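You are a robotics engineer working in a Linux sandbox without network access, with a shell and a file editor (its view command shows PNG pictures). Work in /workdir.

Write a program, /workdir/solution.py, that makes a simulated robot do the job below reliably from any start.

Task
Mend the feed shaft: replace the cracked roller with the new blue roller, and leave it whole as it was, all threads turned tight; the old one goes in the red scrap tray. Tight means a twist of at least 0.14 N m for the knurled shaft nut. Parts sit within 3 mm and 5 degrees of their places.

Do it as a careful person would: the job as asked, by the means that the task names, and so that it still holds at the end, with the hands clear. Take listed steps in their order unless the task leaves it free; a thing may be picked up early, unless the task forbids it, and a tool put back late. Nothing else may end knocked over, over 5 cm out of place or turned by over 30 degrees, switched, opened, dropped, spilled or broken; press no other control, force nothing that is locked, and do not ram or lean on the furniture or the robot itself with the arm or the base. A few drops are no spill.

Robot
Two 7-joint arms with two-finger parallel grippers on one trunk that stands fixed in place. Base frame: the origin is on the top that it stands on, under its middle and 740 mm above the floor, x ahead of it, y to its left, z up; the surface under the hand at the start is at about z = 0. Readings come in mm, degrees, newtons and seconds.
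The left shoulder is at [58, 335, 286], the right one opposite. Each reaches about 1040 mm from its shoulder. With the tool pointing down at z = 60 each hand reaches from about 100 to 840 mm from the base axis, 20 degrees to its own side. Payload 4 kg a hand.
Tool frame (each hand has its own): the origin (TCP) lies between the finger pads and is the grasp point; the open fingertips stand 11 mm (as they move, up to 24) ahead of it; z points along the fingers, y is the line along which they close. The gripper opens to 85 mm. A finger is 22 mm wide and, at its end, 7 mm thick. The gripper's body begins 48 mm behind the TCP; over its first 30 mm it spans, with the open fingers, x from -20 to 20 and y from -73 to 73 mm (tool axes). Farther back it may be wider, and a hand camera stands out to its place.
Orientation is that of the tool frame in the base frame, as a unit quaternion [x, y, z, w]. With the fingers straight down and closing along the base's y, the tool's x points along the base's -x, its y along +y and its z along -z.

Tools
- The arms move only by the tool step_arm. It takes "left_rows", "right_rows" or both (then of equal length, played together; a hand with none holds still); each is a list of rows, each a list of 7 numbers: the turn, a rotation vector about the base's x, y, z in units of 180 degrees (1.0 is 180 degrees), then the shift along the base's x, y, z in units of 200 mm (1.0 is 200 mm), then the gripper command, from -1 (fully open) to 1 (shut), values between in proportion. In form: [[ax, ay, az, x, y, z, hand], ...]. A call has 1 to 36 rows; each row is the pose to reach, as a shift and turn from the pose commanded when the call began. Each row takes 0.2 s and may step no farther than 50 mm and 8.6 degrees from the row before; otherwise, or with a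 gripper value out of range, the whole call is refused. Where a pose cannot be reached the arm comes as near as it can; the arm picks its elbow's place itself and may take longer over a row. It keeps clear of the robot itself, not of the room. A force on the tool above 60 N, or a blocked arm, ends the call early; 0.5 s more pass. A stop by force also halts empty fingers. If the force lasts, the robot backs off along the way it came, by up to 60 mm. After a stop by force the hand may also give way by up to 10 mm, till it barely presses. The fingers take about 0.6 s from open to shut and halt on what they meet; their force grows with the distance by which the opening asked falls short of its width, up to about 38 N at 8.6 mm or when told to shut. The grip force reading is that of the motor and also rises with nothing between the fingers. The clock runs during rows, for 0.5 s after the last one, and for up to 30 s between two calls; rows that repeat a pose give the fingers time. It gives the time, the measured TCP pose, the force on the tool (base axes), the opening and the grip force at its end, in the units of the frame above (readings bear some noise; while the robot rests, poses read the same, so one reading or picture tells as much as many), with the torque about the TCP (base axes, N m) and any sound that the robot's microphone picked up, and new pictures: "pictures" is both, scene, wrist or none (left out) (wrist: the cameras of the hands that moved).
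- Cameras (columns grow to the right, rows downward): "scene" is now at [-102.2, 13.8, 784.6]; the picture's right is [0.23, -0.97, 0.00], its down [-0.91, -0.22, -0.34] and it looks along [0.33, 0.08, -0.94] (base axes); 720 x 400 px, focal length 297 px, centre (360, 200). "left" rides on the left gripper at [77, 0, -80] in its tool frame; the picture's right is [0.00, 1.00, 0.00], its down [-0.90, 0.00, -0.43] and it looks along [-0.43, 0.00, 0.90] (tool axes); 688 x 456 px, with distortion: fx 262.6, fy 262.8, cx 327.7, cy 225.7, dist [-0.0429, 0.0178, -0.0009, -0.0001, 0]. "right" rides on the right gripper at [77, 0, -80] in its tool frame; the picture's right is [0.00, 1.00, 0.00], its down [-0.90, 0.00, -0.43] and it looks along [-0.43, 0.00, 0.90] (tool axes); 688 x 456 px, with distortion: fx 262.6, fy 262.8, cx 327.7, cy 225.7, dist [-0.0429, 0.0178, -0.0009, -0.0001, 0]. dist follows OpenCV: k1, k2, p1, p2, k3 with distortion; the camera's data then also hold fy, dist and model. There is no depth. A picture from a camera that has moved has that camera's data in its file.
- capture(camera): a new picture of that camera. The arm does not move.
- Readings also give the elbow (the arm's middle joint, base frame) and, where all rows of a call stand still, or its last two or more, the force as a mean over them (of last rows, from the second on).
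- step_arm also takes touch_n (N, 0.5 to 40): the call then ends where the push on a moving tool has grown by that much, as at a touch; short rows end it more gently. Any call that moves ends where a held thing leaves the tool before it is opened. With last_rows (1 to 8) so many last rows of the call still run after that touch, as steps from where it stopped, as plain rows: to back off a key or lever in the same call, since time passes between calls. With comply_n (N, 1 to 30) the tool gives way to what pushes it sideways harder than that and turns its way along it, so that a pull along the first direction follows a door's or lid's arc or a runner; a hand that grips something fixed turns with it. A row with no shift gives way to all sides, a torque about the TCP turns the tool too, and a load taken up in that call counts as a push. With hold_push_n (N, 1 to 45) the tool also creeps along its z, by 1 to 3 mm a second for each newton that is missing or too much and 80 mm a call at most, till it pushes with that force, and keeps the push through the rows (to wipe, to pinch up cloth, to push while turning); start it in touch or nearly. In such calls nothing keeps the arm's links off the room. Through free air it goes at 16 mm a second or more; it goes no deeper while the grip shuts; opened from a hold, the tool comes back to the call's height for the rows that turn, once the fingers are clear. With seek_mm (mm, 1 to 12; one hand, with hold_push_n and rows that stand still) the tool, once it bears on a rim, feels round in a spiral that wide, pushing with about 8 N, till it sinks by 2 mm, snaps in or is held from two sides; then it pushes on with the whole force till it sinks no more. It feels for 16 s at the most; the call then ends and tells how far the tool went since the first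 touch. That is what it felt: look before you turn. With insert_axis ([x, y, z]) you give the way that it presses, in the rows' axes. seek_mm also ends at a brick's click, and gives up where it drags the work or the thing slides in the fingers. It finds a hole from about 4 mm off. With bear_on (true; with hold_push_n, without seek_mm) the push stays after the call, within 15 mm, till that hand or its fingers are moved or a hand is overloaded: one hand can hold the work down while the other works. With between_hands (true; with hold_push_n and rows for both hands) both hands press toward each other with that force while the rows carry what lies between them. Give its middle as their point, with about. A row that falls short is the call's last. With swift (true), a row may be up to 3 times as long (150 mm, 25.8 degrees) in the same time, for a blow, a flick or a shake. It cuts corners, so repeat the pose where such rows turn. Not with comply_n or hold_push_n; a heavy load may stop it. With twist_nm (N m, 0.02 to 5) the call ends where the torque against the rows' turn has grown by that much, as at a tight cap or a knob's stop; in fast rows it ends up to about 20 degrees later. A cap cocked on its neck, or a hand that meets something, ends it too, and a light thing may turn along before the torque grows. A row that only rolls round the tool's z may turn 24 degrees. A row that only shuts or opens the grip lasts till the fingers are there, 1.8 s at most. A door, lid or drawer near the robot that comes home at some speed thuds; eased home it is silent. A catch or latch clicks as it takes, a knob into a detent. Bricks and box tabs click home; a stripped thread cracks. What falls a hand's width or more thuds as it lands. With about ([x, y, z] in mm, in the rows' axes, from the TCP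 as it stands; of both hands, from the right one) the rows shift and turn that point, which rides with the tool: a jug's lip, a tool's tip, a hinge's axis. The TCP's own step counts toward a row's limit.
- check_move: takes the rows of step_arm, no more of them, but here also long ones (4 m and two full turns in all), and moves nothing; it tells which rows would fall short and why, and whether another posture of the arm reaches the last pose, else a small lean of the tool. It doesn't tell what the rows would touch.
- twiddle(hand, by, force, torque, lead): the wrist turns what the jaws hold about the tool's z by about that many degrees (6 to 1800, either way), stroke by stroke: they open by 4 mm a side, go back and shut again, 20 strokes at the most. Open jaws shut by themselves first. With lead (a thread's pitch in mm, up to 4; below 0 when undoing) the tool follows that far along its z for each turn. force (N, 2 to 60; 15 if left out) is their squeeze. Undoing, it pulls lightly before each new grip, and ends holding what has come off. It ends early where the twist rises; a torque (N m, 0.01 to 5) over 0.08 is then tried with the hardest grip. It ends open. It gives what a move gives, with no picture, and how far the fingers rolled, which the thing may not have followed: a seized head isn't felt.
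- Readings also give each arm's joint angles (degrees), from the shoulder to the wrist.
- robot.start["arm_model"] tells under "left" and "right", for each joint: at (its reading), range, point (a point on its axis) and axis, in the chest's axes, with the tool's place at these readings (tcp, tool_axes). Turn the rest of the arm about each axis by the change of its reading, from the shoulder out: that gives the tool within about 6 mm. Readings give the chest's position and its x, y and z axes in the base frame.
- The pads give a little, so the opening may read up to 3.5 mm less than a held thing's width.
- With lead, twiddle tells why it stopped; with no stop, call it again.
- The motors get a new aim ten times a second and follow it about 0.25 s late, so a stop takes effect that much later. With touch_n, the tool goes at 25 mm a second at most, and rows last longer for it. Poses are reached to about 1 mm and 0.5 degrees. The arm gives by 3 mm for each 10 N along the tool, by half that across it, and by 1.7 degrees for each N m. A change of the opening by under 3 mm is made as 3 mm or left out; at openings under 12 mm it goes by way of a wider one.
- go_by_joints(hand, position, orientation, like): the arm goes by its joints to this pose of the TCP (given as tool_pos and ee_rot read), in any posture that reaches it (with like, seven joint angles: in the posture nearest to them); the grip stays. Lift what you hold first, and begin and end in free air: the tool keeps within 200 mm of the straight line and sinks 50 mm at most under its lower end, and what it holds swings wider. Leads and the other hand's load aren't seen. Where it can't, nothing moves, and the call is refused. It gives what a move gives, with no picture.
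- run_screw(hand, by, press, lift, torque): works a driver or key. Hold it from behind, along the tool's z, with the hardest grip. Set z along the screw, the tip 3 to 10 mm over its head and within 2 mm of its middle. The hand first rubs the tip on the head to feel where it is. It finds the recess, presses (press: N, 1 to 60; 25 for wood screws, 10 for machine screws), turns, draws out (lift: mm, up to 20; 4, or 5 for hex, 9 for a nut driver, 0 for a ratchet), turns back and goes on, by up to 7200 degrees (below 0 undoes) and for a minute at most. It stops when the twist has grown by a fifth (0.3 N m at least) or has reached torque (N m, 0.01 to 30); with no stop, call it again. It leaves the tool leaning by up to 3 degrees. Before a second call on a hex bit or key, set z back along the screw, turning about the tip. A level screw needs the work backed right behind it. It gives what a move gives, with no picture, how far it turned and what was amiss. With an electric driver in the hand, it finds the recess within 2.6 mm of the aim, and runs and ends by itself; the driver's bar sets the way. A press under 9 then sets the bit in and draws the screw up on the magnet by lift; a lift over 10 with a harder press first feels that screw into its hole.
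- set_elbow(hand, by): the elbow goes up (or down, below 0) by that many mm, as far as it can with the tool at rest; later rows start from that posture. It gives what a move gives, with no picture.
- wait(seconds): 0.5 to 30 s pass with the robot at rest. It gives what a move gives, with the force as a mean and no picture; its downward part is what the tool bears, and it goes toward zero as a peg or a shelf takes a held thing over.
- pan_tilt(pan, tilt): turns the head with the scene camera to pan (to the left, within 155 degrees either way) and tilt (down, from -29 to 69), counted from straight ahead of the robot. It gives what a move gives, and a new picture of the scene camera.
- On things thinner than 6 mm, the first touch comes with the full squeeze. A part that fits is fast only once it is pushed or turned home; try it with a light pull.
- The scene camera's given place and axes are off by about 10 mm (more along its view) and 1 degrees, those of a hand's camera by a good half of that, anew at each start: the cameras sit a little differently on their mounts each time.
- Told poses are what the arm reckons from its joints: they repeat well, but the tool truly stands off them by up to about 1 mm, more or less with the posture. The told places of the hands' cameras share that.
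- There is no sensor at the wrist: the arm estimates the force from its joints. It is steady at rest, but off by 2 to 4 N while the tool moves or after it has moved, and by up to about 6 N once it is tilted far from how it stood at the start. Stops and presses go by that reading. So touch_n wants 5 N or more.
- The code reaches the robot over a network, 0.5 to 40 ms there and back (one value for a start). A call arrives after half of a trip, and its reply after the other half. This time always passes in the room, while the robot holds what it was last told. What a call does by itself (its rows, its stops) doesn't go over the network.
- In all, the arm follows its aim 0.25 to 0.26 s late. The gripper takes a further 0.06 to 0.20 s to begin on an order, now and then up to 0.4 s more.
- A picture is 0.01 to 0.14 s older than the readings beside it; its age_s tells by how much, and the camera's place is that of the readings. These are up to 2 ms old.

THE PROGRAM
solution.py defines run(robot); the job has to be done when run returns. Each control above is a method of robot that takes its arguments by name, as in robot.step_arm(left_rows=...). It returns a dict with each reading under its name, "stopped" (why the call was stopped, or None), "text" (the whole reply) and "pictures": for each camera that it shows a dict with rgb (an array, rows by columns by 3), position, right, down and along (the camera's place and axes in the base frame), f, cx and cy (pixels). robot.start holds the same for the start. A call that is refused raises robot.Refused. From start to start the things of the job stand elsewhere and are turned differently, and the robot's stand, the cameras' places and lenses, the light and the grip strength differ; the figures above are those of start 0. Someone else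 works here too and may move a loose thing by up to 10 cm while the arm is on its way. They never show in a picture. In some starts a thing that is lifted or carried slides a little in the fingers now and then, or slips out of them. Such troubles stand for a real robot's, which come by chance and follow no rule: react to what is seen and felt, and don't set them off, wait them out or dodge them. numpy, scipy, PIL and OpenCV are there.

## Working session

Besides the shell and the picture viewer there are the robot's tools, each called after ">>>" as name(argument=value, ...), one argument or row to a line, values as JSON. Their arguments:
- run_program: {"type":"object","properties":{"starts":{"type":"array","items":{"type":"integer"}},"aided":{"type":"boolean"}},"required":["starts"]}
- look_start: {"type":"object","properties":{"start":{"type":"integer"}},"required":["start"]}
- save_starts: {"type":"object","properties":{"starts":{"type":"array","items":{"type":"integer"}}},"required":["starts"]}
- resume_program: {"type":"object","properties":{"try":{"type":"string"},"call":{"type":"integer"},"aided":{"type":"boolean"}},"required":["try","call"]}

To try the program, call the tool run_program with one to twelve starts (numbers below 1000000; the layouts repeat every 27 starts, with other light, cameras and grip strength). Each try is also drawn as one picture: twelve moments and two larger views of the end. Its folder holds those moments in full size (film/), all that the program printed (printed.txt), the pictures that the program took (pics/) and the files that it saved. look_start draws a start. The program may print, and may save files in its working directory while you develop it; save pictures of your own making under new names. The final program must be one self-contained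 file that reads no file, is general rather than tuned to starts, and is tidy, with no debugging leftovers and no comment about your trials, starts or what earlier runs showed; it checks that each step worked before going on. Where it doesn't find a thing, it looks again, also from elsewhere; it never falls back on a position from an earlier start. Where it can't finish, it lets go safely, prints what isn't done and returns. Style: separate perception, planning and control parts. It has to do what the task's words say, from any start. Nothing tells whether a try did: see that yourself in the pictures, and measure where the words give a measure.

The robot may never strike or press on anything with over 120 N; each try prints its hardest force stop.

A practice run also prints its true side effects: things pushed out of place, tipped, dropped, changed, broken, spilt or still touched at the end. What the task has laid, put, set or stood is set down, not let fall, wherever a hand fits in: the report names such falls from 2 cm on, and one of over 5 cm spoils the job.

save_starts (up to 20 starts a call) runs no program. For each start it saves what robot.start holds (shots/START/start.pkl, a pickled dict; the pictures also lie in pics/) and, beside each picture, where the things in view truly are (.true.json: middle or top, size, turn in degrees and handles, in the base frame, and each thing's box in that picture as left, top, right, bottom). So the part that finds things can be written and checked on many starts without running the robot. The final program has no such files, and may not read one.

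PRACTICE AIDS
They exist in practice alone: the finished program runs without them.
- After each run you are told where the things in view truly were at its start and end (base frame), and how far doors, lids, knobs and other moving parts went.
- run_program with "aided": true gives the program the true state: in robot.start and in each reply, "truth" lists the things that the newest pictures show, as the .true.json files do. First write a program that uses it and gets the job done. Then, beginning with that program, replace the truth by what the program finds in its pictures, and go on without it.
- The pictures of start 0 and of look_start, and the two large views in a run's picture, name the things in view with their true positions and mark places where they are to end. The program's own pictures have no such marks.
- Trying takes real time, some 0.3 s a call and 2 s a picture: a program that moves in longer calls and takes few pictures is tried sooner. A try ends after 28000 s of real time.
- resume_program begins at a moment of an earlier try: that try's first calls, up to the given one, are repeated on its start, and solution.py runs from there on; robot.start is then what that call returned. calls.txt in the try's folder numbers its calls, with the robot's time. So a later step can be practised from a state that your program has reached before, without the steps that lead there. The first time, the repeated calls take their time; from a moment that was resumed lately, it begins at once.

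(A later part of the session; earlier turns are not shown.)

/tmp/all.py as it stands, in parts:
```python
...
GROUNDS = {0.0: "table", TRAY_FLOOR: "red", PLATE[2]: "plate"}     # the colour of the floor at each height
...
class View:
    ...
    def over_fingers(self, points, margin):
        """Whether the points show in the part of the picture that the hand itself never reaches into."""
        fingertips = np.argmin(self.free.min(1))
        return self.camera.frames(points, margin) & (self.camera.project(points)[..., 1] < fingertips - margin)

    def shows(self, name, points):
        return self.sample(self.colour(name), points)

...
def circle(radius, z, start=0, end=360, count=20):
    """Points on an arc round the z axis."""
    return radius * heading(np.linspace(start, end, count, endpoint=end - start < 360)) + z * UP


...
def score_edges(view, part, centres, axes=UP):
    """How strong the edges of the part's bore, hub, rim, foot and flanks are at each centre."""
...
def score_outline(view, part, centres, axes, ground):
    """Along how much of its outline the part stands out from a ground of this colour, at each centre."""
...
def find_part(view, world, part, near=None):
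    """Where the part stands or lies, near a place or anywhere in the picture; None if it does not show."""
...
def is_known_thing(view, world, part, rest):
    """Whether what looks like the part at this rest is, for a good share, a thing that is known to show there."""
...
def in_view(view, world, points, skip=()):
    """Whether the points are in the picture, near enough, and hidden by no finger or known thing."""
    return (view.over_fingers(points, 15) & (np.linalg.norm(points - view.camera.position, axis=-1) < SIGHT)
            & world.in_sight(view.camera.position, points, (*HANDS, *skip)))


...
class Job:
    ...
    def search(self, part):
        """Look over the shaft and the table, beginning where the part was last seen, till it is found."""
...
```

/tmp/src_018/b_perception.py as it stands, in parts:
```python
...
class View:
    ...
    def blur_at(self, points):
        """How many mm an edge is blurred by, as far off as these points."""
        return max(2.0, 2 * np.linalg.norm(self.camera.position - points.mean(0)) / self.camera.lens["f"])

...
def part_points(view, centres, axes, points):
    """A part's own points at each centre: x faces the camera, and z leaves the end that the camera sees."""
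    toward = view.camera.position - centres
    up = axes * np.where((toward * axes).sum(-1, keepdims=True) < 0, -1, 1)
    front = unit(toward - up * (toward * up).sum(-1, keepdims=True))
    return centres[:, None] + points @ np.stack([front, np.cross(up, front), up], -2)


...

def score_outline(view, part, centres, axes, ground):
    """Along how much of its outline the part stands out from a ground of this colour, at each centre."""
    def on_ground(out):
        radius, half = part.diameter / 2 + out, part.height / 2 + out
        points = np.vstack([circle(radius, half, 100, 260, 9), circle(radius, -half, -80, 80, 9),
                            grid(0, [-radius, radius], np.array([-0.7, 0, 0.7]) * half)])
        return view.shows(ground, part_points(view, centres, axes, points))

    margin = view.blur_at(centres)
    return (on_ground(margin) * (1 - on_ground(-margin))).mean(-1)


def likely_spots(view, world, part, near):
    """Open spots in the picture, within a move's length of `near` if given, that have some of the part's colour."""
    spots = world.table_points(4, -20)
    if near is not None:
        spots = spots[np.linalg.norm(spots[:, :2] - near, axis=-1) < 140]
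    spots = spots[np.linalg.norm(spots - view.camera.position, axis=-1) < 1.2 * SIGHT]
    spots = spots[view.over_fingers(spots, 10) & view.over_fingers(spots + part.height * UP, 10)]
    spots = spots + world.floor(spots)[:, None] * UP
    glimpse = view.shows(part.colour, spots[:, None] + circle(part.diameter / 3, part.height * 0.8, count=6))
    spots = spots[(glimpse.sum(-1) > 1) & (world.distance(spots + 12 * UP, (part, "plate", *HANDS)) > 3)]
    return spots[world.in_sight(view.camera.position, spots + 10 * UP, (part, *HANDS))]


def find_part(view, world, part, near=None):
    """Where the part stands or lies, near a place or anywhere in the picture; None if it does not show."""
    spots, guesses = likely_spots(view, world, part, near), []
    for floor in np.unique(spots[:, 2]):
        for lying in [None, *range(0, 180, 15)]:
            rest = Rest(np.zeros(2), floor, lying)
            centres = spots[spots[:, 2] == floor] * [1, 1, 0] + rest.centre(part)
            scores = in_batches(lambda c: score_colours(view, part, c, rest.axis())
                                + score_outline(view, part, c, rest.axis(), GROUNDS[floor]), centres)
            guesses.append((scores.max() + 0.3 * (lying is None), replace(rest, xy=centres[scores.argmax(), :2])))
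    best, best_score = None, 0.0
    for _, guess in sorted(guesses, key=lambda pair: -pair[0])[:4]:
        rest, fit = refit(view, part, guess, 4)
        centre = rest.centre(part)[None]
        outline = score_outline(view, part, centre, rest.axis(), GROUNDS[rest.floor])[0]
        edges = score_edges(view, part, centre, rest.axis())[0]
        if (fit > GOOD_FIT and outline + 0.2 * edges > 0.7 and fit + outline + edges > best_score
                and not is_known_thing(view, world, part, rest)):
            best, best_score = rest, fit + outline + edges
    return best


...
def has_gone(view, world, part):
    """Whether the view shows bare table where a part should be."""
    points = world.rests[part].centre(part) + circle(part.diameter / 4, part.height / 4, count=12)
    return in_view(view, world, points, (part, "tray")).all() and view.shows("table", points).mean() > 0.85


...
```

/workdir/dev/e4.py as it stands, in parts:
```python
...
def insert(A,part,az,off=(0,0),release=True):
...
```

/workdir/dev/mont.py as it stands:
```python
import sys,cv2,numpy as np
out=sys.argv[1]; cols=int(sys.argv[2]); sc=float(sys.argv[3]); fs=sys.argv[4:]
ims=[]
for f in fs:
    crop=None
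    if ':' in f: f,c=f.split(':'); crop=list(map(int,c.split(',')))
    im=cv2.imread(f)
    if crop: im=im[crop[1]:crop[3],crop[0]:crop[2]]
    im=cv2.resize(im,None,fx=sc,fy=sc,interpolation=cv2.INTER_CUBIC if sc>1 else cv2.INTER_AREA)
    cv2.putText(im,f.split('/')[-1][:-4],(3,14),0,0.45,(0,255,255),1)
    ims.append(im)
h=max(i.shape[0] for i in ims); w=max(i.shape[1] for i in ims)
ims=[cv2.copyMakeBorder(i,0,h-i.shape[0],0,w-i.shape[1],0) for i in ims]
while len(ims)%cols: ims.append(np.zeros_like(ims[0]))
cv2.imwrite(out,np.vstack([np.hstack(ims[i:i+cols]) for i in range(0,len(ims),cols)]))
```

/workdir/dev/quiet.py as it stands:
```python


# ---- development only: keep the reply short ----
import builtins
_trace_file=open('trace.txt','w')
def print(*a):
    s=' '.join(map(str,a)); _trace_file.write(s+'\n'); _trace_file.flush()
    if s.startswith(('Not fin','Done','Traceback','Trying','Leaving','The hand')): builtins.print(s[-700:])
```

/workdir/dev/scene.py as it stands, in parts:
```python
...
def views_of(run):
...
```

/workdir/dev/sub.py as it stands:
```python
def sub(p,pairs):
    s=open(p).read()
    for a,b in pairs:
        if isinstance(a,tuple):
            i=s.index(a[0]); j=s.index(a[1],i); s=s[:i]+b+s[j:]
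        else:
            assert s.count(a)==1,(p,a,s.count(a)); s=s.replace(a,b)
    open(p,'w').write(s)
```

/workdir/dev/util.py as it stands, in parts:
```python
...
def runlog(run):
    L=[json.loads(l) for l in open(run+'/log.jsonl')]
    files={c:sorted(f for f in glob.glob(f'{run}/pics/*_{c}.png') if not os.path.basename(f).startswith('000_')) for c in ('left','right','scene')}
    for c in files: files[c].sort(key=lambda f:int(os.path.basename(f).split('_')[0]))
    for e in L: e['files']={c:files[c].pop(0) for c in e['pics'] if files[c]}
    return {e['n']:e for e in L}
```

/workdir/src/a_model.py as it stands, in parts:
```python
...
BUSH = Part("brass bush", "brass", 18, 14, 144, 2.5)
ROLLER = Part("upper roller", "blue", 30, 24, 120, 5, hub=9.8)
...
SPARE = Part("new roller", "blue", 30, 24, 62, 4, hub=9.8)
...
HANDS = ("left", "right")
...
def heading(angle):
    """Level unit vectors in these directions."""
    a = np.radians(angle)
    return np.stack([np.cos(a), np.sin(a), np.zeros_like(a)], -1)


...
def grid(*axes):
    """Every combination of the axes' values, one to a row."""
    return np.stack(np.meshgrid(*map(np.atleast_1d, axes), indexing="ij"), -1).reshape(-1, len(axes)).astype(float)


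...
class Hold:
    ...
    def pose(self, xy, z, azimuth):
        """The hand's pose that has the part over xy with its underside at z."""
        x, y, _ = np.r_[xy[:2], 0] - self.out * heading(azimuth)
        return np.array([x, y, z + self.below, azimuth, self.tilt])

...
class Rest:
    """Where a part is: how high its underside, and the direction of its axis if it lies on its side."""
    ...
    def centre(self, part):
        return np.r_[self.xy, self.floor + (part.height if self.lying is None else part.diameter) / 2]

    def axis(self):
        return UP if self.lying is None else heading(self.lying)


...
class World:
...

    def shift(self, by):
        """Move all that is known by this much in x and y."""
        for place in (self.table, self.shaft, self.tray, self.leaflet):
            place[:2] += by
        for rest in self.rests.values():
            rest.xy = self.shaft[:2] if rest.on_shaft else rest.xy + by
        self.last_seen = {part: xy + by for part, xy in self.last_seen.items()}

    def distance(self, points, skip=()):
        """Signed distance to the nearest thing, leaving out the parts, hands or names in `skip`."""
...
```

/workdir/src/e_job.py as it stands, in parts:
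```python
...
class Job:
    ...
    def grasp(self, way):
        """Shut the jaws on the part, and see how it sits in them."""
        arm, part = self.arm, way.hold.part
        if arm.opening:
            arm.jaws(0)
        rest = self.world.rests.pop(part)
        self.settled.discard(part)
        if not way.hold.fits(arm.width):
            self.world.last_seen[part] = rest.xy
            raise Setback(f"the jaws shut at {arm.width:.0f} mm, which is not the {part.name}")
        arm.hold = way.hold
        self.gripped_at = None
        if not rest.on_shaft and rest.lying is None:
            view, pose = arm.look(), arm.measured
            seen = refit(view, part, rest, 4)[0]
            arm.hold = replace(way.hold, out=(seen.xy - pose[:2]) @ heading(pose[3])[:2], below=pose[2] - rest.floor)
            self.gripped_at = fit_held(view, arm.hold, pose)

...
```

```bash
cd /workdir && for s in 217 221 227 236 218 223 229 240; do echo "== $s"; grep -E "DROP|relocate|search|check|Not fin|Leaving|no room" runs/019_start$s/trace.txt | sed 's/Rest(xy=array//; s/np.float64//g; s/, on_shaft=False)//' | cut -c1-150; done; cat dev/mc.py; sed -n 28,60p dev/util.py
```

```text
== 217
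[93] ### DROP belt pulley plate at [225.7 191.4  35.1  50.1  -0.3]
[102 173s] relocate belt pulley ([225.6, 191. ]), floor=(0.0), lying=None
[102 173s] search belt pulley ([225.6, 191. ]), floor=(0.0), lying=None
[115] ### DROP brass bush leaf at [370.1 -49.   40.3 189.6  -0.1]
[124 201s] relocate brass bush ([319.1, -58.4]), floor=(0.0), lying=None
[124 201s] search brass bush ([319.1, -58.4]), floor=(0.0), lying=None
[137] ### DROP upper roller tray at [224.2 -31.9  47.8 180.   -0. ]
[146 228s] relocate upper roller ([224.1, -29.8]), floor=(0.0), lying=None
[146 228s] search upper roller ([224.1, -29.8]), floor=(0.0), lying=None
[159] ### DROP long spacer tray at [150.5 -33.3  54.3  69.7  30. ]
[168 259s] relocate long spacer ([159.5,  -8.6]), floor=(0.0), lying=(101.0)
[168 259s] search long spacer ([159.5,  -8.6]), floor=(0.0), lying=(101.0)
== 221
[92] ### DROP belt pulley tray at [  73.8 -141.7   45.6   10.2   -0.1]
[101 166s] relocate belt pulley ([  29.7, -136.4]), floor=(0.0), lying=None
[101 166s] search belt pulley ([  29.7, -136.4]), floor=(0.0), lying=None
[115] ### DROP brass bush leaf at [ 341.1   87.1   41.5 -179.9   -0.1]
[124 196s] relocate brass bush ([303.4,  92.8]), floor=(0.0), lying=(150.0)
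[124 196s] search brass bush ([303.4,  92.8]), floor=(0.0), lying=(150.0)
[137] ### DROP upper roller tray at [120.3 -13.4  51.6 -30.   20. ]
[153 231s] relocate upper roller None
[164 242s] relocate upper roller None
Not finished: the upper roller was not found.
== 227
[130] ### DROP upper roller tray at [168.8  24.2  51.4 -50.   19.9]
[139 209s] relocate upper roller ([125.1,  70.2]), floor=(0.0), lying=(-4.0)
[139 209s] search upper roller ([125.1,  70.2]), floor=(0.0), lying=(-4.0)
[248 355s] relocate upper roller ([360.5,  82.6]), floor=(0.0), lying=(29.0)
== 236
[92] ### DROP belt pulley tray at [ 213.1 -221.2   45.6  -49.7    0.3]
[101 168s] relocate belt pulley ([ 261.2, -248.5]), floor=(0.0), lying=None
[101 168s] search belt pulley ([ 261.2, -248.5]), floor=(0.0), lying=None
[136] ### DROP upper roller plate at [176.3 -72.3  42.7  -9.8   0.1]
[145 220s] relocate upper roller None
[153 228s] relocate upper roller None
[165 242s] relocate upper roller None
Not finished: the upper roller was not found.
== 218
[89] ### DROP belt pulley leaf at [389.7 152.5  41.  170.   -0. ]
[98 164s] relocate belt pulley ([375.9, 156.7]), floor=(0.0), lying=None
[98 164s] search belt pulley ([375.9, 156.7]), floor=(0.0), lying=None
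[134] ### DROP upper roller plate at [162.2  53.4  38.7 219.9   0. ]
[143 217s] relocate upper roller ([151.2,  31.2]), floor=(0.0), lying=(65.0)
[143 217s] search upper roller ([151.2,  31.2]), floor=(0.0), lying=(65.0)
[161] ### DROP long spacer plate at [216.8  68.6  45.6 -50.1  30.2]
[175 268s] relocate long spacer ([219.7,  69.3]), floor=(0.0), lying=None
[175 268s] search long spacer ([219.7,  69.3]), floor=(0.0), lying=None
[272 425s] relocate upper roller ([317.9,  77.9]), floor=(0.0), lying=(123.0)
== 223
[91] ### DROP belt pulley tray at [ 253.3 -173.6   45.8   80.    -0.2]
[103 175s] relocate belt pulley ([ 294. , -169.7]), floor=(0.0), lying=None
[103 175s] search belt pulley ([ 294. , -169.7]), floor=(0.0), lying=None
[136] ### DROP upper roller plate at [162.8 109.1  38.6 -30.   -0. ]
[145 226s] relocate upper roller ([115.7,  42.5]), floor=(0.0), lying=(20.0)
[145 226s] search upper roller ([115.7,  42.5]), floor=(0.0), lying=(20.0)
[159] ### DROP long spacer tray at [198.9 -48.2  55.7 -19.9  29.9]
[165 254s] relocate upper roller ([113. ,  16.1]), floor=(0.0), lying=(21.0)
[168 256s] relocate long spacer ([208.3, -26. ]), floor=(0.0), lying=(123.0)
[168 256s] search long spacer ([208.3, -26. ]), floor=(0.0), lying=(123.0)
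Trying again: there is no room for the hand at the long spacer.
Trying again: there is no room for the hand at the long spacer.
== 229
[132] ### DROP upper roller tray at [156.4 -70.1  48.5 180.2  -0.1]
[141 212s] relocate upper roller ([112.9, -72. ]), floor=(0.0), lying=None
[141 212s] search upper roller ([112.9, -72. ]), floor=(0.0), lying=None
== 240
[93] ### DROP belt pulley leaf at [282.6 -66.9  40.6 159.9   0.1]
[102 175s] relocate belt pulley ([264.7, -60.6]), floor=(0.0), lying=None
[102 175s] search belt pulley ([264.7, -60.6]), floor=(0.0), lying=None
[115] ### DROP brass bush leaf at [290.1 -70.2  41.2 160.1   0. ]
[124 200s] relocate brass bush None
[140 222s] relocate brass bush None
[149 230s] relocate brass bush None
Not finished: the brass bush was not found.
import sys,subprocess; sys.path.insert(0,'dev')
from util import *
run,cols,sc,crop=sys.argv[1:5]; L=runlog(run); fs=[]
for n in sys.argv[5:]:
    for f in L[int(n)]['files'].values(): fs.append(f+('' if crop=='-' else ':'+crop))
subprocess.run(['python3','dev/mont.py','pics/m.png',cols,sc]+fs)
    L=[json.loads(l) for l in open(run+'/log.jsonl')]
    files={c:sorted(f for f in glob.glob(f'{run}/pics/*_{c}.png') if not os.path.basename(f).startswith('000_')) for c in ('left','right','scene')}
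    for c in files: files[c].sort(key=lambda f:int(os.path.basename(f).split('_')[0]))
    for e in L: e['files']={c:files[c].pop(0) for c in e['pics'] if files[c]}
    return {e['n']:e for e in L}
```

```bash
cd /workdir && python3 - <<'E'
import sys; sys.path.insert(0,'dev')
from util import *
import subprocess
fs=[]
for run,ns in (('runs/019_start221',(141,153,164)),('runs/019_start236',(145,)),('runs/019_start240',(124,140))):
    L=runlog(run)
    print(run,[n for n,e in L.items() if e['call']=='capture' and n>110])
    for n in ns:
        while L[n]['call']!='capture': n+=1
        fs+=list(L[n]['files'].values())
        print(n,[(t['name'],t.get('centre'),t.get('tilt')) for t in L[n]['reply'].get('truth',[]) if t['name'] in('blue roller','brass bush','belt pulley')])
subprocess.run(['python3','dev/mont.py','pics/m.png','2','1']+fs)
E
grep measure_shaft runs/019_start240/trace.txt
```

```text
runs/019_start221 [121, 124, 143, 146, 149, 153, 156, 160, 164, 168, 171, 176, 182, 186, 189, 192, 195, 199, 203, 206, 209, 213, 217, 220, 223, 226, 229, 232]
143 []
153 []
164 []
runs/019_start236 [115, 122, 142, 145, 149, 153, 156, 159, 162, 165, 170, 176, 180, 183, 187, 192, 195, 198, 202, 206, 210, 214, 217, 220, 223, 226, 229, 232, 235]
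145 [('blue roller', [146.0, 98.0, 12.0], 0), ('blue roller', [177.0, -72.0, 42.0], 0), ('brass bush', [75.0, -114.0, 7.0], 0), ('belt pulley', [263.0, -248.0, 6.0], 180)]
runs/019_start240 [121, 124, 127, 130, 134, 137, 140, 143, 146, 149, 153, 157, 160, 163, 166, 169, 172, 175, 178, 181, 184, 187, 190, 193, 196, 199, 202]
124 [('blue roller', [222.0, 114.0, 12.0], 0), ('blue roller', [121.0, 96.0, 132.0], 0), ('brass bush', [282.0, -66.0, 7.0], 0), ('belt pulley', [239.0, -50.0, 6.0], 0)]
140 [('blue roller', [222.0, 114.0, 12.0], 0), ('blue roller', [121.0, 96.0, 132.0], 0), ('brass bush', [282.0, -66.0, 7.0], 0), ('belt pulley', [239.0, -50.0, 6.0], 0)]
[22 25s] measure_shaft shaft [121.3  96.1  86.7] tray [121.8 -85.9  80.7] leaf [ 423.3    0.2 -110.8] table [239.7  78.6 264.7] spare Rest(xy=array([221.8, 113.9]), floor=np.float64(0.0), lying=None, on_shaft=False) hand right
```

View /workdir/pics/m.png

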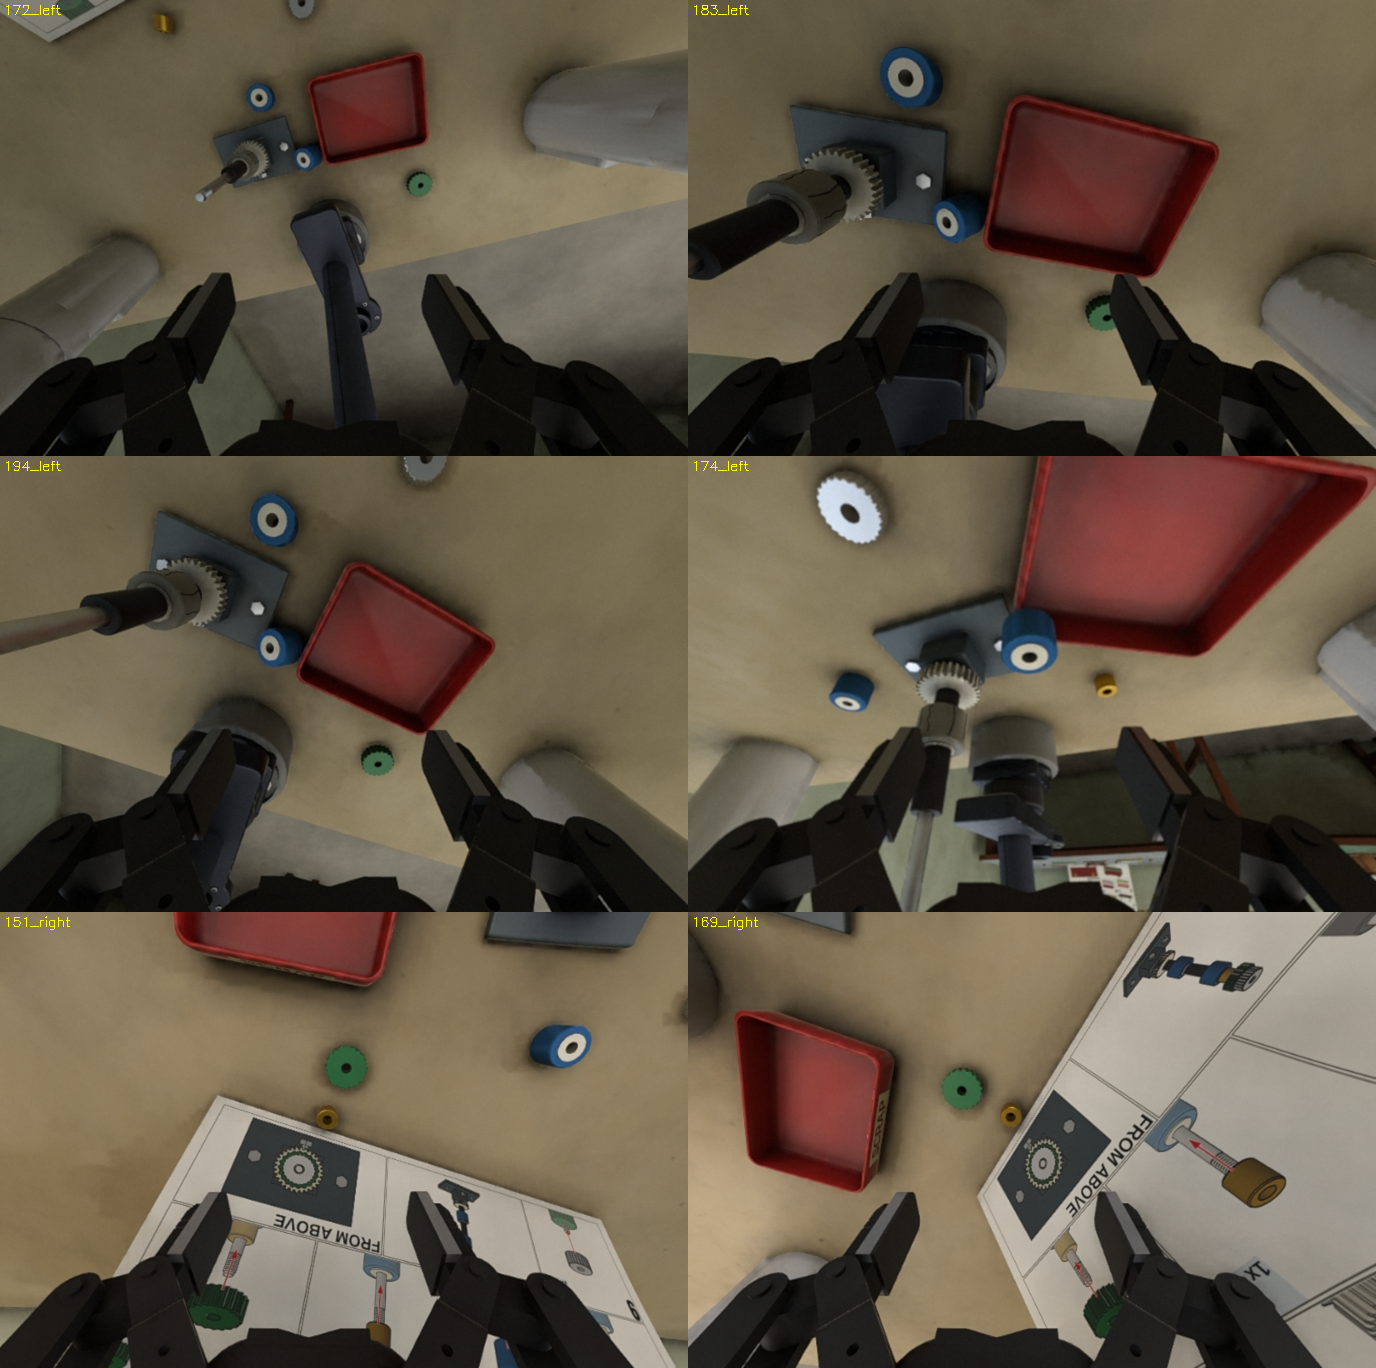

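```bash
cd /workdir && cat dev/scene.py; cat dev/t7.py; cat dev/ld.py
```

```text
# rebuilds world + views of an aided run from its log
exec(open('/workdir/dev/p1.py').read().split("if __name__")[0])
import re
def views_of(run):
    s=int(run.split('start')[1]); L=util.runlog(run); txt=open(run+'/printed.txt').read()
    mounts={}
    w=mkworld(s%27)[1]
    last=None; cal=[(int(m[1]),np.array(eval(m[2]))) for m in re.finditer(r'\[(\d+) \d+s\] calibrate (\[.*?\])',txt)]
    for n,m in cal: mounts[L[n]['kw']['camera']]=m
    for n,e in L.items():
        r=e['reply']
        if 'right_tool_pos' in r: last=r
        if e['call']!='capture' or e['kw']['camera'] not in mounts or 'truth' not in r: continue
        h=e['kw']['camera']; p=util.load(e['files'][h]); cam=Camera.of(p).remounted(mounts[h]); w.rests={}; T=[]
        for side in HANDS: w.arms[side]=(np.array(last[side+'_elbow']),np.array(last[side+'_tool_pos']),Rotation.from_quat(last[side+'_ee_rot']).as_matrix())
        for t in r['truth']:
            if t['name']=='red scrap tray': w.tray=np.array([*t['centre'][:2],t['yaw']])
            if t['name'] in NAMES:
                q=NAMES[t['name']]; c=np.array(t['centre'])
                if q is ROLLER and ROLLER in w.rests: q=SPARE
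                lying=None if t['tilt']<30 or t['tilt']>150 else 0.
                rest=Rest(c[:2],c[2]-(q.height if lying is None else q.diameter)/2,lying,bool(c[2]>50 and np.linalg.norm(c[:2]-w.shaft[:2])<5))
                if c[2]<35 or rest.on_shaft: w.rests[q]=rest
        v=View(p,cam,w.open_table(cam,h),fingers_of(last,h)); v.pic=p; v.rep=last; v.hand=h; v.truth=r['truth']
        yield n,e,v,w
exec(open('/workdir/dev/scene.py').read())
step=int(sys.argv[1]); res=[]
for run in sys.argv[2:]:
    for k,(n,e,v,w) in enumerate(views_of(run)):
        if k%step or '_tighten' in e['stack'] and k%(4*step): continue
        for q in STACK:
            r0=w.rests.get(q); loose=r0 is not None and not r0.on_shaft
            if q is ROLLER and SPARE in w.rests and not w.rests[SPARE].on_shaft and not loose: q=SPARE; r0=w.rests[q]; loose=True
            for mode in (['true','decoy'] if loose else ['decoy']):
                key=q if mode=='true' else replace(q,name='ghost')
                t0=time.time(); r=find_part(v,w,key); dt=time.time()-t0
                sc=None
                if r: c=r.centre(q)[None]; sc=[score_colours(v,q,c,r.axis())[0],score_outline(v,q,c,r.axis(),GROUNDS[r.floor])[0],score_edges(v,q,c,r.axis())[0]]
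                crop=None
                if r:
                    im=v.pic['rgb'].copy(); drawpart(im,v,q,r.centre(q),r.axis()); u,vv=v.camera.project(r.centre(q)).astype(int); im=cv2.copyMakeBorder(im,50,50,50,50,0)
                    crop=cv2.resize(im[vv:vv+100,u:u+100],(160,160)) if 0<=u<688 and 0<=vv<456 else np.zeros((160,160,3),np.uint8)
                    cv2.putText(crop,f'{run[-2:]}:{n} {q.name[-6:]}',(2,12),0,.42,(255,255,0),1); cv2.putText(crop,'%.2f %.2f %.2f'%tuple(sc),(2,155),0,.42,(255,255,0),1)
                    r.crop=crop
                if mode=='true':
                    vis=in_view(v,w,r0.centre(q)+circle(q.diameter/2,0,count=6),(q,'tray')).all(); d=np.linalg.norm(r0.centre(q)-v.camera.position)
                    ok=r is not None and np.linalg.norm(r.xy-r0.xy)<6 and (r.lying is None)==(r0.lying is None)
                    if vis or ok: res.append((run[-2:],n,q.name,'ok' if ok else 'miss' if r is None else 'wrong',d,sc,dt,r))
                    elif r: res.append((run[-2:],n,q.name,'false',0,sc,dt,r))
                elif r: res.append((run[-2:],n,q.name,'false',0,sc,dt,r))
for q in STACK+(SPARE,):
    for kind in ('ok','miss','wrong','false'):
        R=[x for x in res if x[2]==q.name and x[3]==kind]
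        if not R: continue
        S=np.array([x[5] for x in R if x[5]])
        print(q.name,kind,len(R),*([f'p5 {np.percentile(S,5,axis=0)} med {np.median(S,0)}'] if kind=='ok' else []),'' if kind=='ok' else ' '.join(f"{x[0]}:{x[1]}@{x[4]:.0f}"+(f"{np.round(x[5],2).tolist()}{'L' if x[7].lying is not None else ''}{'' if x[7].floor==0 else 'f%d'%x[7].floor}" if x[5] else '') for x in sorted(R,key=lambda x:-(x[5] or [0,0])[1])[:7]))
print('max time',max(x[6] for x in res))

F=sorted([x for x in res if x[3] in('false','wrong')],key=lambda x:-x[5][1]-x[5][0]/2); seen=set(); ims=[]
for x in F:
    if (x[0],x[1],x[2]) not in seen: seen.add((x[0],x[1],x[2])); ims.append(x[7].crop)
if ims: sheet(ims[:48],8)
import sys,pickle,glob,json,time,os
sys.path.insert(0,'/workdir/dev')
import util
_src=''.join(open(f).read() for f in sorted(glob.glob('/workdir/src/[a-e]_*.py')))
open('/tmp/all.py','w').write(_src); exec(compile(_src,'/tmp/all.py','exec'))
np.set_printoptions(suppress=True,linewidth=220,precision=2)
def start(s): return pickle.load(open(f'/workdir/shots/{s}/start.pkl','rb'))
def layout(s):
    th={}
    for c in ['scene','left','right']:
        for t in json.load(open(f'/workdir/shots/{s}/pics/000_{c}.true.json'))['things']:
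            th[(t['name'],tuple(t.get('centre',t.get('top'))))]=t
    L=list(th.values()); g=lambda n:[t for t in L if t['name']==n]; pl=lambda t:np.array([*t.get('centre',t.get('top'))[:2],t['yaw']])
    return dict(shaft=pl(g('knurled shaft nut')[0]),leaflet=pl(g('leaflet')[0]),tray=pl(g('feed scrap')[0]),spare=pl([t for t in g('blue roller') if t['centre'][2]<20][0]))
def draw(im,cam,P,col,closed=True):
    cv2.polylines(im,[(cam.project(np.array(P,float))*16).astype(np.int32)],closed,col,1,cv2.LINE_AA,4)
def rect(h,z): return np.array([[-h[0],-h[1],z],[h[0],-h[1],z],[h[0],h[1],z],[-h[0],h[1],z]],float)
def dense(P):
    return np.vstack([np.linspace(a,b,12) for a,b in zip(P,np.roll(P,-1,0))])
def drawworld(im,cam,w):
    if w.table is not None: draw(im,cam,dense(placed(w.table,rect(TABLE,0))),(0,255,255))
    if w.shaft is None: return
    draw(im,cam,dense(placed(w.shaft,rect(PLATE,8))),(255,255,0)); draw(im,cam,placed(w.shaft,circle(14,183)),(255,0,255)); draw(im,cam,dense(placed(w.tray,rect(TRAY,30))),(0,255,0))
    L=rect(LEAFLET,0); L[2:,2]=265; L[2:,1]=LEAFLET_LEAN-LEAFLET[1]; draw(im,cam,dense(placed(w.leaflet,L)),(255,0,0))
def sheet(ims,cols,out='/workdir/pics/m.png',sc=1):
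    ims=list(ims)
    while len(ims)%cols: ims.append(np.zeros_like(ims[0]))
    cv2.imwrite(out,cv2.resize(np.vstack([np.hstack(ims[i:i+cols]) for i in range(0,len(ims),cols)])[:,:,::-1],None,fx=sc,fy=sc,interpolation=cv2.INTER_AREA if sc<1 else cv2.INTER_CUBIC))

NAMES={'knurled shaft nut':NUT,'belt pulley':PULLEY,'brass bush':BUSH,'blue roller':ROLLER,'long spacer':SPACER,'cracked roller':CRACKED}
def fingers_of(rep,hand):
    R=Rotation.from_quat(rep[hand+'_ee_rot']).as_matrix(); b=hand_balls(rep[hand+'_grip_width'])[1]
    return np.c_[rep[hand+'_tool_pos']+b[:,:3]@R.T,b[:,3]]
def drawpart(im,v,part,c,axis=UP,col=(255,0,255)):
    for P,cl in ((circle(part.diameter/2,part.height/2,count=40),True),(circle(BORE,part.height/2),True),(circle(part.diameter/2,-part.height/2,-80,80),False)):
        draw(im,v.camera,part_points(v,np.array(c,float)[None],axis,P)[0],col,cl)
```

```bash
cd /workdir && sed -i "s|txt=open(run+'/printed.txt').read()|txt=open(run+('/trace.txt' if os.path.exists(run+'/trace.txt') else '/printed.txt')).read()|" dev/scene.py && cat > dev/t8.py <<'E'
exec(open('/workdir/dev/scene.py').read())
ims=[]
for run,q,xy,n0 in (('runs/019_start221',ROLLER,(115,-8),140),('runs/019_start240',BUSH,(282,-66),120),('runs/019_start236',ROLLER,(177,-72),140)):
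    txt=open(run+'/trace.txt').read(); m=re.search(r'measure_shaft shaft \[(.*?)\] tray \[(.*?)\] leaf \[(.*?)\]',txt)
    k=0
    for n,e,v,w in views_of(run):
        if n<n0: continue
        w.shaft,w.tray,w.leaflet=(np.array(g.split(),float) for g in m.groups())
        w.rests={p:r for p,r in w.rests.items() if r.on_shaft or np.linalg.norm(r.xy-xy)>25}
        if q is ROLLER and ROLLER in w.rests: w.rests[SPARE]=w.rests.pop(ROLLER)
        if '221' in run: w.rests[SPARE]=Rest(np.array([200.,20]))
        if not v.over_fingers(np.r_[xy,10.],15): continue
        log=[]; _r=refit
        def refit(view,part,rest,span):
            r,f=_r(view,part,rest,span); c=r.centre(part)[None]
            log.append(f"{r.xy.round()} f{r.floor:.0f} L{r.lying} fit {f:.2f} out {score_outline(view,part,c,r.axis(),GROUNDS[r.floor])[0]:.2f} e {score_edges(view,part,c,r.axis())[0]:.2f} k{int(is_known_thing(view,w,part,r))}"); return r,f
        r=find_part(v,w,q,np.array(xy)); refit=_r
        print(run[-3:],n,round(np.linalg.norm(v.camera.position-np.r_[xy,10])),'FOUND' if r else '-',' | '.join(log[:2]))
        k+=1
        if k>7: break
E
python3 dev/t8.py
```

```text
221 143 355 - [117.   0.] f0 LNone fit 0.60 out 0.24 e 1.96 k0 | [119. -14.] f0 L98.0 fit 0.79 out 0.17 e 1.46 k0
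221 146 378 FOUND [117.  -1.] f0 LNone fit 0.55 out 0.31 e 2.19 k0 | [110.  -3.] f0 L-11.0 fit 0.55 out 0.34 e 1.57 k0
221 149 367 FOUND [116.  -7.] f0 LNone fit 0.85 out 0.26 e 1.85 k0 | [115.  -7.] f0 L40.0 fit 0.65 out 0.43 e 1.65 k0
221 153 195 - [116.  -1.] f0 LNone fit 0.62 out 0.26 e 1.43 k0 | [122. -16.] f0 L123.0 fit 0.90 out 0.21 e 0.95 k0
221 160 390 FOUND [119.  -3.] f0 LNone fit 0.85 out 0.34 e 2.10 k0 | [122. -11.] f0 L124.0 fit 0.68 out 0.34 e 1.43 k0
221 164 224 - [116.   1.] f0 LNone fit 0.45 out 0.16 e 1.65 k1 | [120. -15.] f0 L108.0 fit 0.79 out 0.16 e 1.21 k0
221 182 421 - [120.  -0.] f0 LNone fit 0.80 out 0.29 e 1.51 k0 | [117.  -8.] f0 L72.0 fit 0.79 out 0.24 e 1.13 k0
221 199 458 - [108.   1.] f0 LNone fit 0.64 out 0.36 e 1.44 k0 | [117.  -9.] f0 L108.0 fit 0.80 out 0.18 e 1.22 k0
240 121 367 FOUND [282. -66.] f0 LNone fit 0.56 out 0.81 e 1.06 k0 | [278. -64.] f0 L153.0 fit 0.67 out 0.58 e 0.80 k0
240 124 227 FOUND [282. -67.] f0 LNone fit 0.59 out 0.80 e 1.03 k0 | [283. -71.] f0 L77.0 fit 0.67 out 0.29 e 0.73 k0
240 137 369 FOUND [282. -66.] f0 LNone fit 0.58 out 0.84 e 1.02 k0 | [278. -64.] f0 L141.0 fit 0.72 out 0.66 e 0.84 k0
240 140 225 FOUND [282. -66.] f0 LNone fit 0.58 out 0.97 e 1.16 k0 | [286. -67.] f0 L21.0 fit 0.77 out 0.43 e 0.88 k0
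240 146 463 FOUND [282. -67.] f0 LNone fit 0.60 out 0.92 e 1.57 k0 | [283. -65.] f0 L73.0 fit 0.60 out 0.92 e 1.16 k0
240 149 230 FOUND [282. -66.] f0 LNone fit 0.59 out 0.92 e 1.85 k0 | [281. -67.] f0 L132.0 fit 0.25 out 0.87 e 1.39 k0
236 142 355 FOUND [170. -68.] f4 LNone fit 0.76 out 0.07 e 2.09 k0 | [183. -50.] f8 L50.0 fit 0.67 out 0.10 e 1.66 k0
236 145 171 - [144. -67.] f0 LNone fit 0.43 out 0.24 e 1.43 k1 | [157. -59.] f8 LNone fit 0.61 out 0.13 e 1.16 k0
236 149 353 FOUND [175. -78.] f4 LNone fit 0.94 out 0.32 e 1.99 k0 | [178. -80.] f4 L132.0 fit 0.64 out 0.45 e 1.61 k0
236 153 173 - [140. -72.] f0 LNone fit 0.43 out 0.21 e 1.50 k1 | [174. -74.] f4 L172.0 fit 0.88 out 0.13 e 0.75 k0
236 156 382 - [177. -60.] f8 LNone fit 0.77 out 0.15 e 2.07 k0 | [183. -82.] f4 LNone fit 0.48 out 0.01 e 0.90 k0
236 162 429 FOUND [179. -93.] f4 LNone fit 0.67 out 0.48 e 1.93 k0 | [180. -86.] f4 L11.0 fit 0.57 out 0.46 e 1.52 k0
236 165 218 FOUND [171. -80.] f4 LNone fit 0.66 out 0.11 e 1.67 k0 | [169. -82.] f4 L102.0 fit 0.56 out 0.43 e 1.45 k0
236 170 376 - [170. -62.] f8 LNone fit 0.92 out 0.20 e 2.02 k0 | [171. -57.] f8 L53.0 fit 0.37 out 0.28 e 1.51 k0
```

```bash
cd /workdir && cat > dev/t9.py <<'E'
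exec(open('/workdir/dev/scene.py').read())
import collections
S=collections.defaultdict(list)
for run in sys.argv[1:]:
    for n,e,v,w in views_of(run):
        for part,rest in w.rests.items():
            if rest.on_shaft or rest.lying is not None: continue
            points = rest.centre(part) + circle(part.diameter / 4, part.height / 4, count=12)
            if in_view(v, w, points, (part, "tray")).all(): S[part.name].append((v.shows("table", points).mean(),run[-3:],n))
for k,x in S.items(): x.sort(); print(k,len(x),[(round(float(a),2),b,c) for a,b,c in x[-4:]])
E
(python3 dev/t9.py runs/018_start*; ) > /tmp/t9.txt 2>&1 &
time python3 dev/t7.py 4 runs/018_start200 runs/018_start208 runs/018_start209 runs/018_start190 runs/019_start223 runs/019_start218 runs/018_start214 runs/019_start217 | cut -c1-330; wait; cat /tmp/t9.txt
```

```text
cracked roller ok 10 p5 [0.61 0.45 1.98] med [0.74 0.83 2.27] 
cracked roller false 1 18:202@0[0.9, 0.68, 1.11]Lf4
long spacer ok 4 p5 [0.83 0.57 1.25] med [0.92 0.98 1.39] 
long spacer miss 2 23:168@165 18:228@148
long spacer false 1 00:171@0[0.82, 0.54, 1.1]L
upper roller ok 27 p5 [0.55 0.69 2.13] med [0.84 0.98 2.34] 
upper roller false 1 23:168@0[0.76, 0.6, 1.53]L
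brass bush ok 10 p5 [0.59 1.   1.34] med [0.6  1.   1.59] 
brass bush false 2 18:175@0[0.58, 1.0, 1.14]L 18:228@0[0.56, 0.81, 1.04]L
belt pulley ok 17 p5 [0.51 0.76 1.08] med [0.59 0.96 1.23] 
shaft nut ok 29 p5 [0.99 0.54 1.22] med [1.   0.76 1.81] 
shaft nut false 3 08:6@0[0.8, 0.59, 0.69]L 09:6@0[0.76, 0.58, 0.68]L 90:95@0[0.69, 0.57, 1.4]L
new roller ok 4 p5 [0.83 0.62 1.5 ] med [0.9  0.77 1.62] 
new roller false 1 17:243@0[0.71, 0.53, 1.08]L
max time 0.5598859786987305
upper roller 74 [(0.08, '201', 188), (0.09, '214', 17), (0.1, '201', 132), (0.11, '201', 89)]
shaft nut 138 [(0.07, '207', 131), (0.1, '207', 271), (0.13, '214', 219), (0.13, '214', 217)]
belt pulley 103 [(0.0, '214', 99), (0.0, '214', 248), (0.0, '214', 273), (0.0, '214', 287)]
brass bush 75 [(0.0, '214', 224), (0.0, '214', 248), (0.0, '214', 264), (0.03, '190', 254)]
long spacer 36 [(0.0, '189', 218), (0.0, '204', 172), (0.01, '209', 173), (0.02, '189', 170)]
new roller 29 [(0.13, '208', 214), (0.18, '208', 211), (0.2, '210', 218), (0.2, '210', 215)]
cracked roller 48 [(0.09, '192', 184), (0.09, '209', 181), (0.18, '208', 178), (0.2, '212', 182)]
real	2m58.817s
user	3m12.413s
sys	0m1.191s
```

```bash
cd /workdir && cat > /tmp/e.py <<'E'
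import sys; sys.path.insert(0,'dev')
from sub import sub
sub('src/b_perception.py',[
(('def score_outline(','def likely_spots'),'''def score_outline(view, part, centres, axes, floor):
    """Along how much of its outline the part stands out from its floor, or from the tray or plate beside it."""
    def rim(out):
        radius, half = part.diameter / 2 + out, part.height / 2 + out
        points = np.vstack([circle(radius, half, 100, 260, 9), circle(radius, -half, -80, 80, 9),
                            grid(0, [-radius, radius], np.array([-0.7, 0, 0.7]) * half)])
        return part_points(view, centres, axes, points)

    outer, inner = (rim(side * view.blur_at(centres)) for side in (1, -1))
    steps = [view.shows(name, outer) * (1 - view.shows(name, inner)) for name in GROUNDS.values()]
    return (np.max(steps, 0) * (1 - view.shows(GROUNDS[floor], inner))).mean(-1)


'''),
("rest.axis(), GROUNDS[floor])","rest.axis(), floor)"),
("rest.axis(), GROUNDS[rest.floor])","rest.axis(), rest.floor)"),
('view.shows("table", points).mean() > 0.85','view.shows("table", points).mean() > 0.5'),
])
E
python3 /tmp/e.py; sed -i 's/GROUNDS\[r.floor\]/r.floor/' dev/t7.py dev/t8.py; python3 dev/t8.py > /tmp/t8.txt &
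python3 dev/t7.py 4 runs/018_start200 runs/018_start208 runs/018_start209 runs/018_start190 runs/019_start223 runs/019_start218 runs/018_start214 runs/019_start217 | cut -c1-330; wait; grep -v ^240 /tmp/t8.txt
```

```text
cracked roller ok 10 p5 [0.61 0.45 1.98] med [0.74 0.79 2.27] 
cracked roller false 2 18:202@0[0.9, 0.62, 1.11]Lf4 18:19@0[0.57, 0.48, 1.16]Lf8
long spacer ok 5 p5 [0.83 0.61 1.03] med [0.89 0.96 1.33] 
long spacer miss 1 18:228@148
long spacer false 1 00:171@0[0.82, 0.53, 1.1]L
upper roller ok 27 p5 [0.55 0.7  2.13] med [0.84 0.98 2.34] 
upper roller false 1 23:168@0[0.76, 0.59, 1.53]L
brass bush ok 10 p5 [0.59 1.   1.34] med [0.6  1.   1.59] 
brass bush false 2 18:175@0[0.58, 1.0, 1.14]L 18:228@0[0.56, 0.79, 1.04]L
belt pulley ok 17 p5 [0.51 0.8  1.08] med [0.59 0.96 1.23] 
shaft nut ok 29 p5 [0.99 0.52 1.22] med [1.   0.73 1.81] 
shaft nut false 1 90:95@0[0.72, 0.57, 1.44]L
new roller ok 4 p5 [0.83 0.65 1.5 ] med [0.9  0.9  1.62] 
new roller false 1 17:243@0[0.54, 0.61, 1.76]L
max time 0.7217788696289062
221 143 355 FOUND [117.   0.] f0 LNone fit 0.60 out 0.44 e 1.96 k0 | [118. -14.] f0 L96.0 fit 0.75 out 0.31 e 1.48 k0
221 146 378 FOUND [116.  -7.] f0 LNone fit 0.70 out 0.67 e 1.80 k0 | [126.  -4.] f0 L173.0 fit 0.64 out 0.39 e 1.21 k0
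221 149 367 FOUND [116.  -7.] f0 LNone fit 0.85 out 0.68 e 1.85 k0 | [115.  -7.] f0 L40.0 fit 0.65 out 0.75 e 1.65 k0
221 153 195 FOUND [116.  -1.] f0 LNone fit 0.62 out 0.46 e 1.43 k0 | [117. -16.] f0 L84.0 fit 0.77 out 0.12 e 1.66 k1
221 160 390 FOUND [120.  -3.] f0 LNone fit 0.84 out 0.51 e 2.10 k0 | [122. -11.] f0 L124.0 fit 0.68 out 0.74 e 1.43 k0
221 164 224 - [116.   1.] f0 LNone fit 0.45 out 0.18 e 1.65 k1 | [125. -11.] f0 L-7.0 fit 0.67 out 0.37 e 0.98 k0
221 182 421 FOUND [120.  -0.] f0 LNone fit 0.80 out 0.64 e 1.51 k0 | [117.  -8.] f0 L72.0 fit 0.79 out 0.64 e 1.13 k0
221 199 458 FOUND [108.   1.] f0 LNone fit 0.64 out 0.69 e 1.44 k0 | [115.  -9.] f0 L102.0 fit 0.76 out 0.52 e 1.26 k0
236 142 355 - [170. -68.] f4 LNone fit 0.76 out 0.27 e 2.09 k0 | [171. -73.] f4 L71.0 fit 0.39 out 0.67 e 1.69 k0
236 145 171 - [144. -67.] f0 LNone fit 0.43 out 0.41 e 1.43 k1 | [176. -77.] f4 L146.0 fit 0.89 out 0.24 e 0.70 k0
236 149 353 FOUND [175. -78.] f4 LNone fit 0.94 out 0.50 e 1.99 k0 | [173. -77.] f4 L9.0 fit 0.48 out 0.62 e 1.79 k0
236 153 173 - [140. -72.] f0 LNone fit 0.47 out 0.38 e 1.49 k1 | [174. -74.] f4 L172.0 fit 0.87 out 0.21 e 0.76 k0
236 156 382 FOUND [177. -60.] f8 LNone fit 0.77 out 0.39 e 2.07 k0 | [175. -70.] f4 L81.0 fit 0.54 out 0.34 e 1.14 k0
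236 162 429 FOUND [179. -93.] f4 LNone fit 0.67 out 0.49 e 1.93 k0 | [180. -87.] f4 L11.0 fit 0.60 out 0.55 e 1.54 k0
236 165 218 FOUND [171. -80.] f4 LNone fit 0.66 out 0.32 e 1.67 k0 | [167. -82.] f4 L51.0 fit 0.50 out 0.56 e 1.23 k0
236 170 376 FOUND [170. -62.] f8 LNone fit 0.92 out 0.48 e 2.02 k0 | [168. -65.] f4 L42.0 fit 0.44 out 0.64 e 1.44 k0
```

View /workdir/pics/m.png

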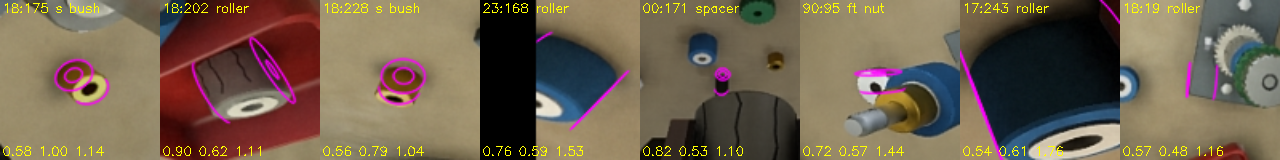

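```bash
cd /workdir && cat > /tmp/e.py <<'E'
import sys; sys.path.insert(0,'dev')
from sub import sub
sub('src/e_job.py',[
('''            seen = refit(view, part, rest, 4)[0]
            arm.hold = replace(way.hold, out=(seen.xy - pose[:2]) @ heading(pose[3])[:2], below=pose[2] - rest.floor)
''','''            offset = refit(view, part, rest, 4)[0].xy - pose[:2]
            arm.hold = replace(way.hold, out=offset @ heading(pose[3])[:2], below=pose[2] - rest.floor,
                               sure=way.hold.sure and not self.world.may_lean(part, rest))
'''),
])
sub('src/a_model.py',[
('''    def shift(self, by):
        """Move all''','''    def may_lean(self, part, rest):
        """Whether a part at this rest is so close to another thing that it may be propped on it."""
        return self.distance(np.r_[rest.xy, rest.floor + 4], (part, *HANDS)) < part.diameter / 2

    def shift(self, by):
        """Move all'''),
])
E
python3 /tmp/e.py; dev/build.sh dev/tail.py dev/drop2.py dev/quiet.py
```

```text
1997 solution.py
```

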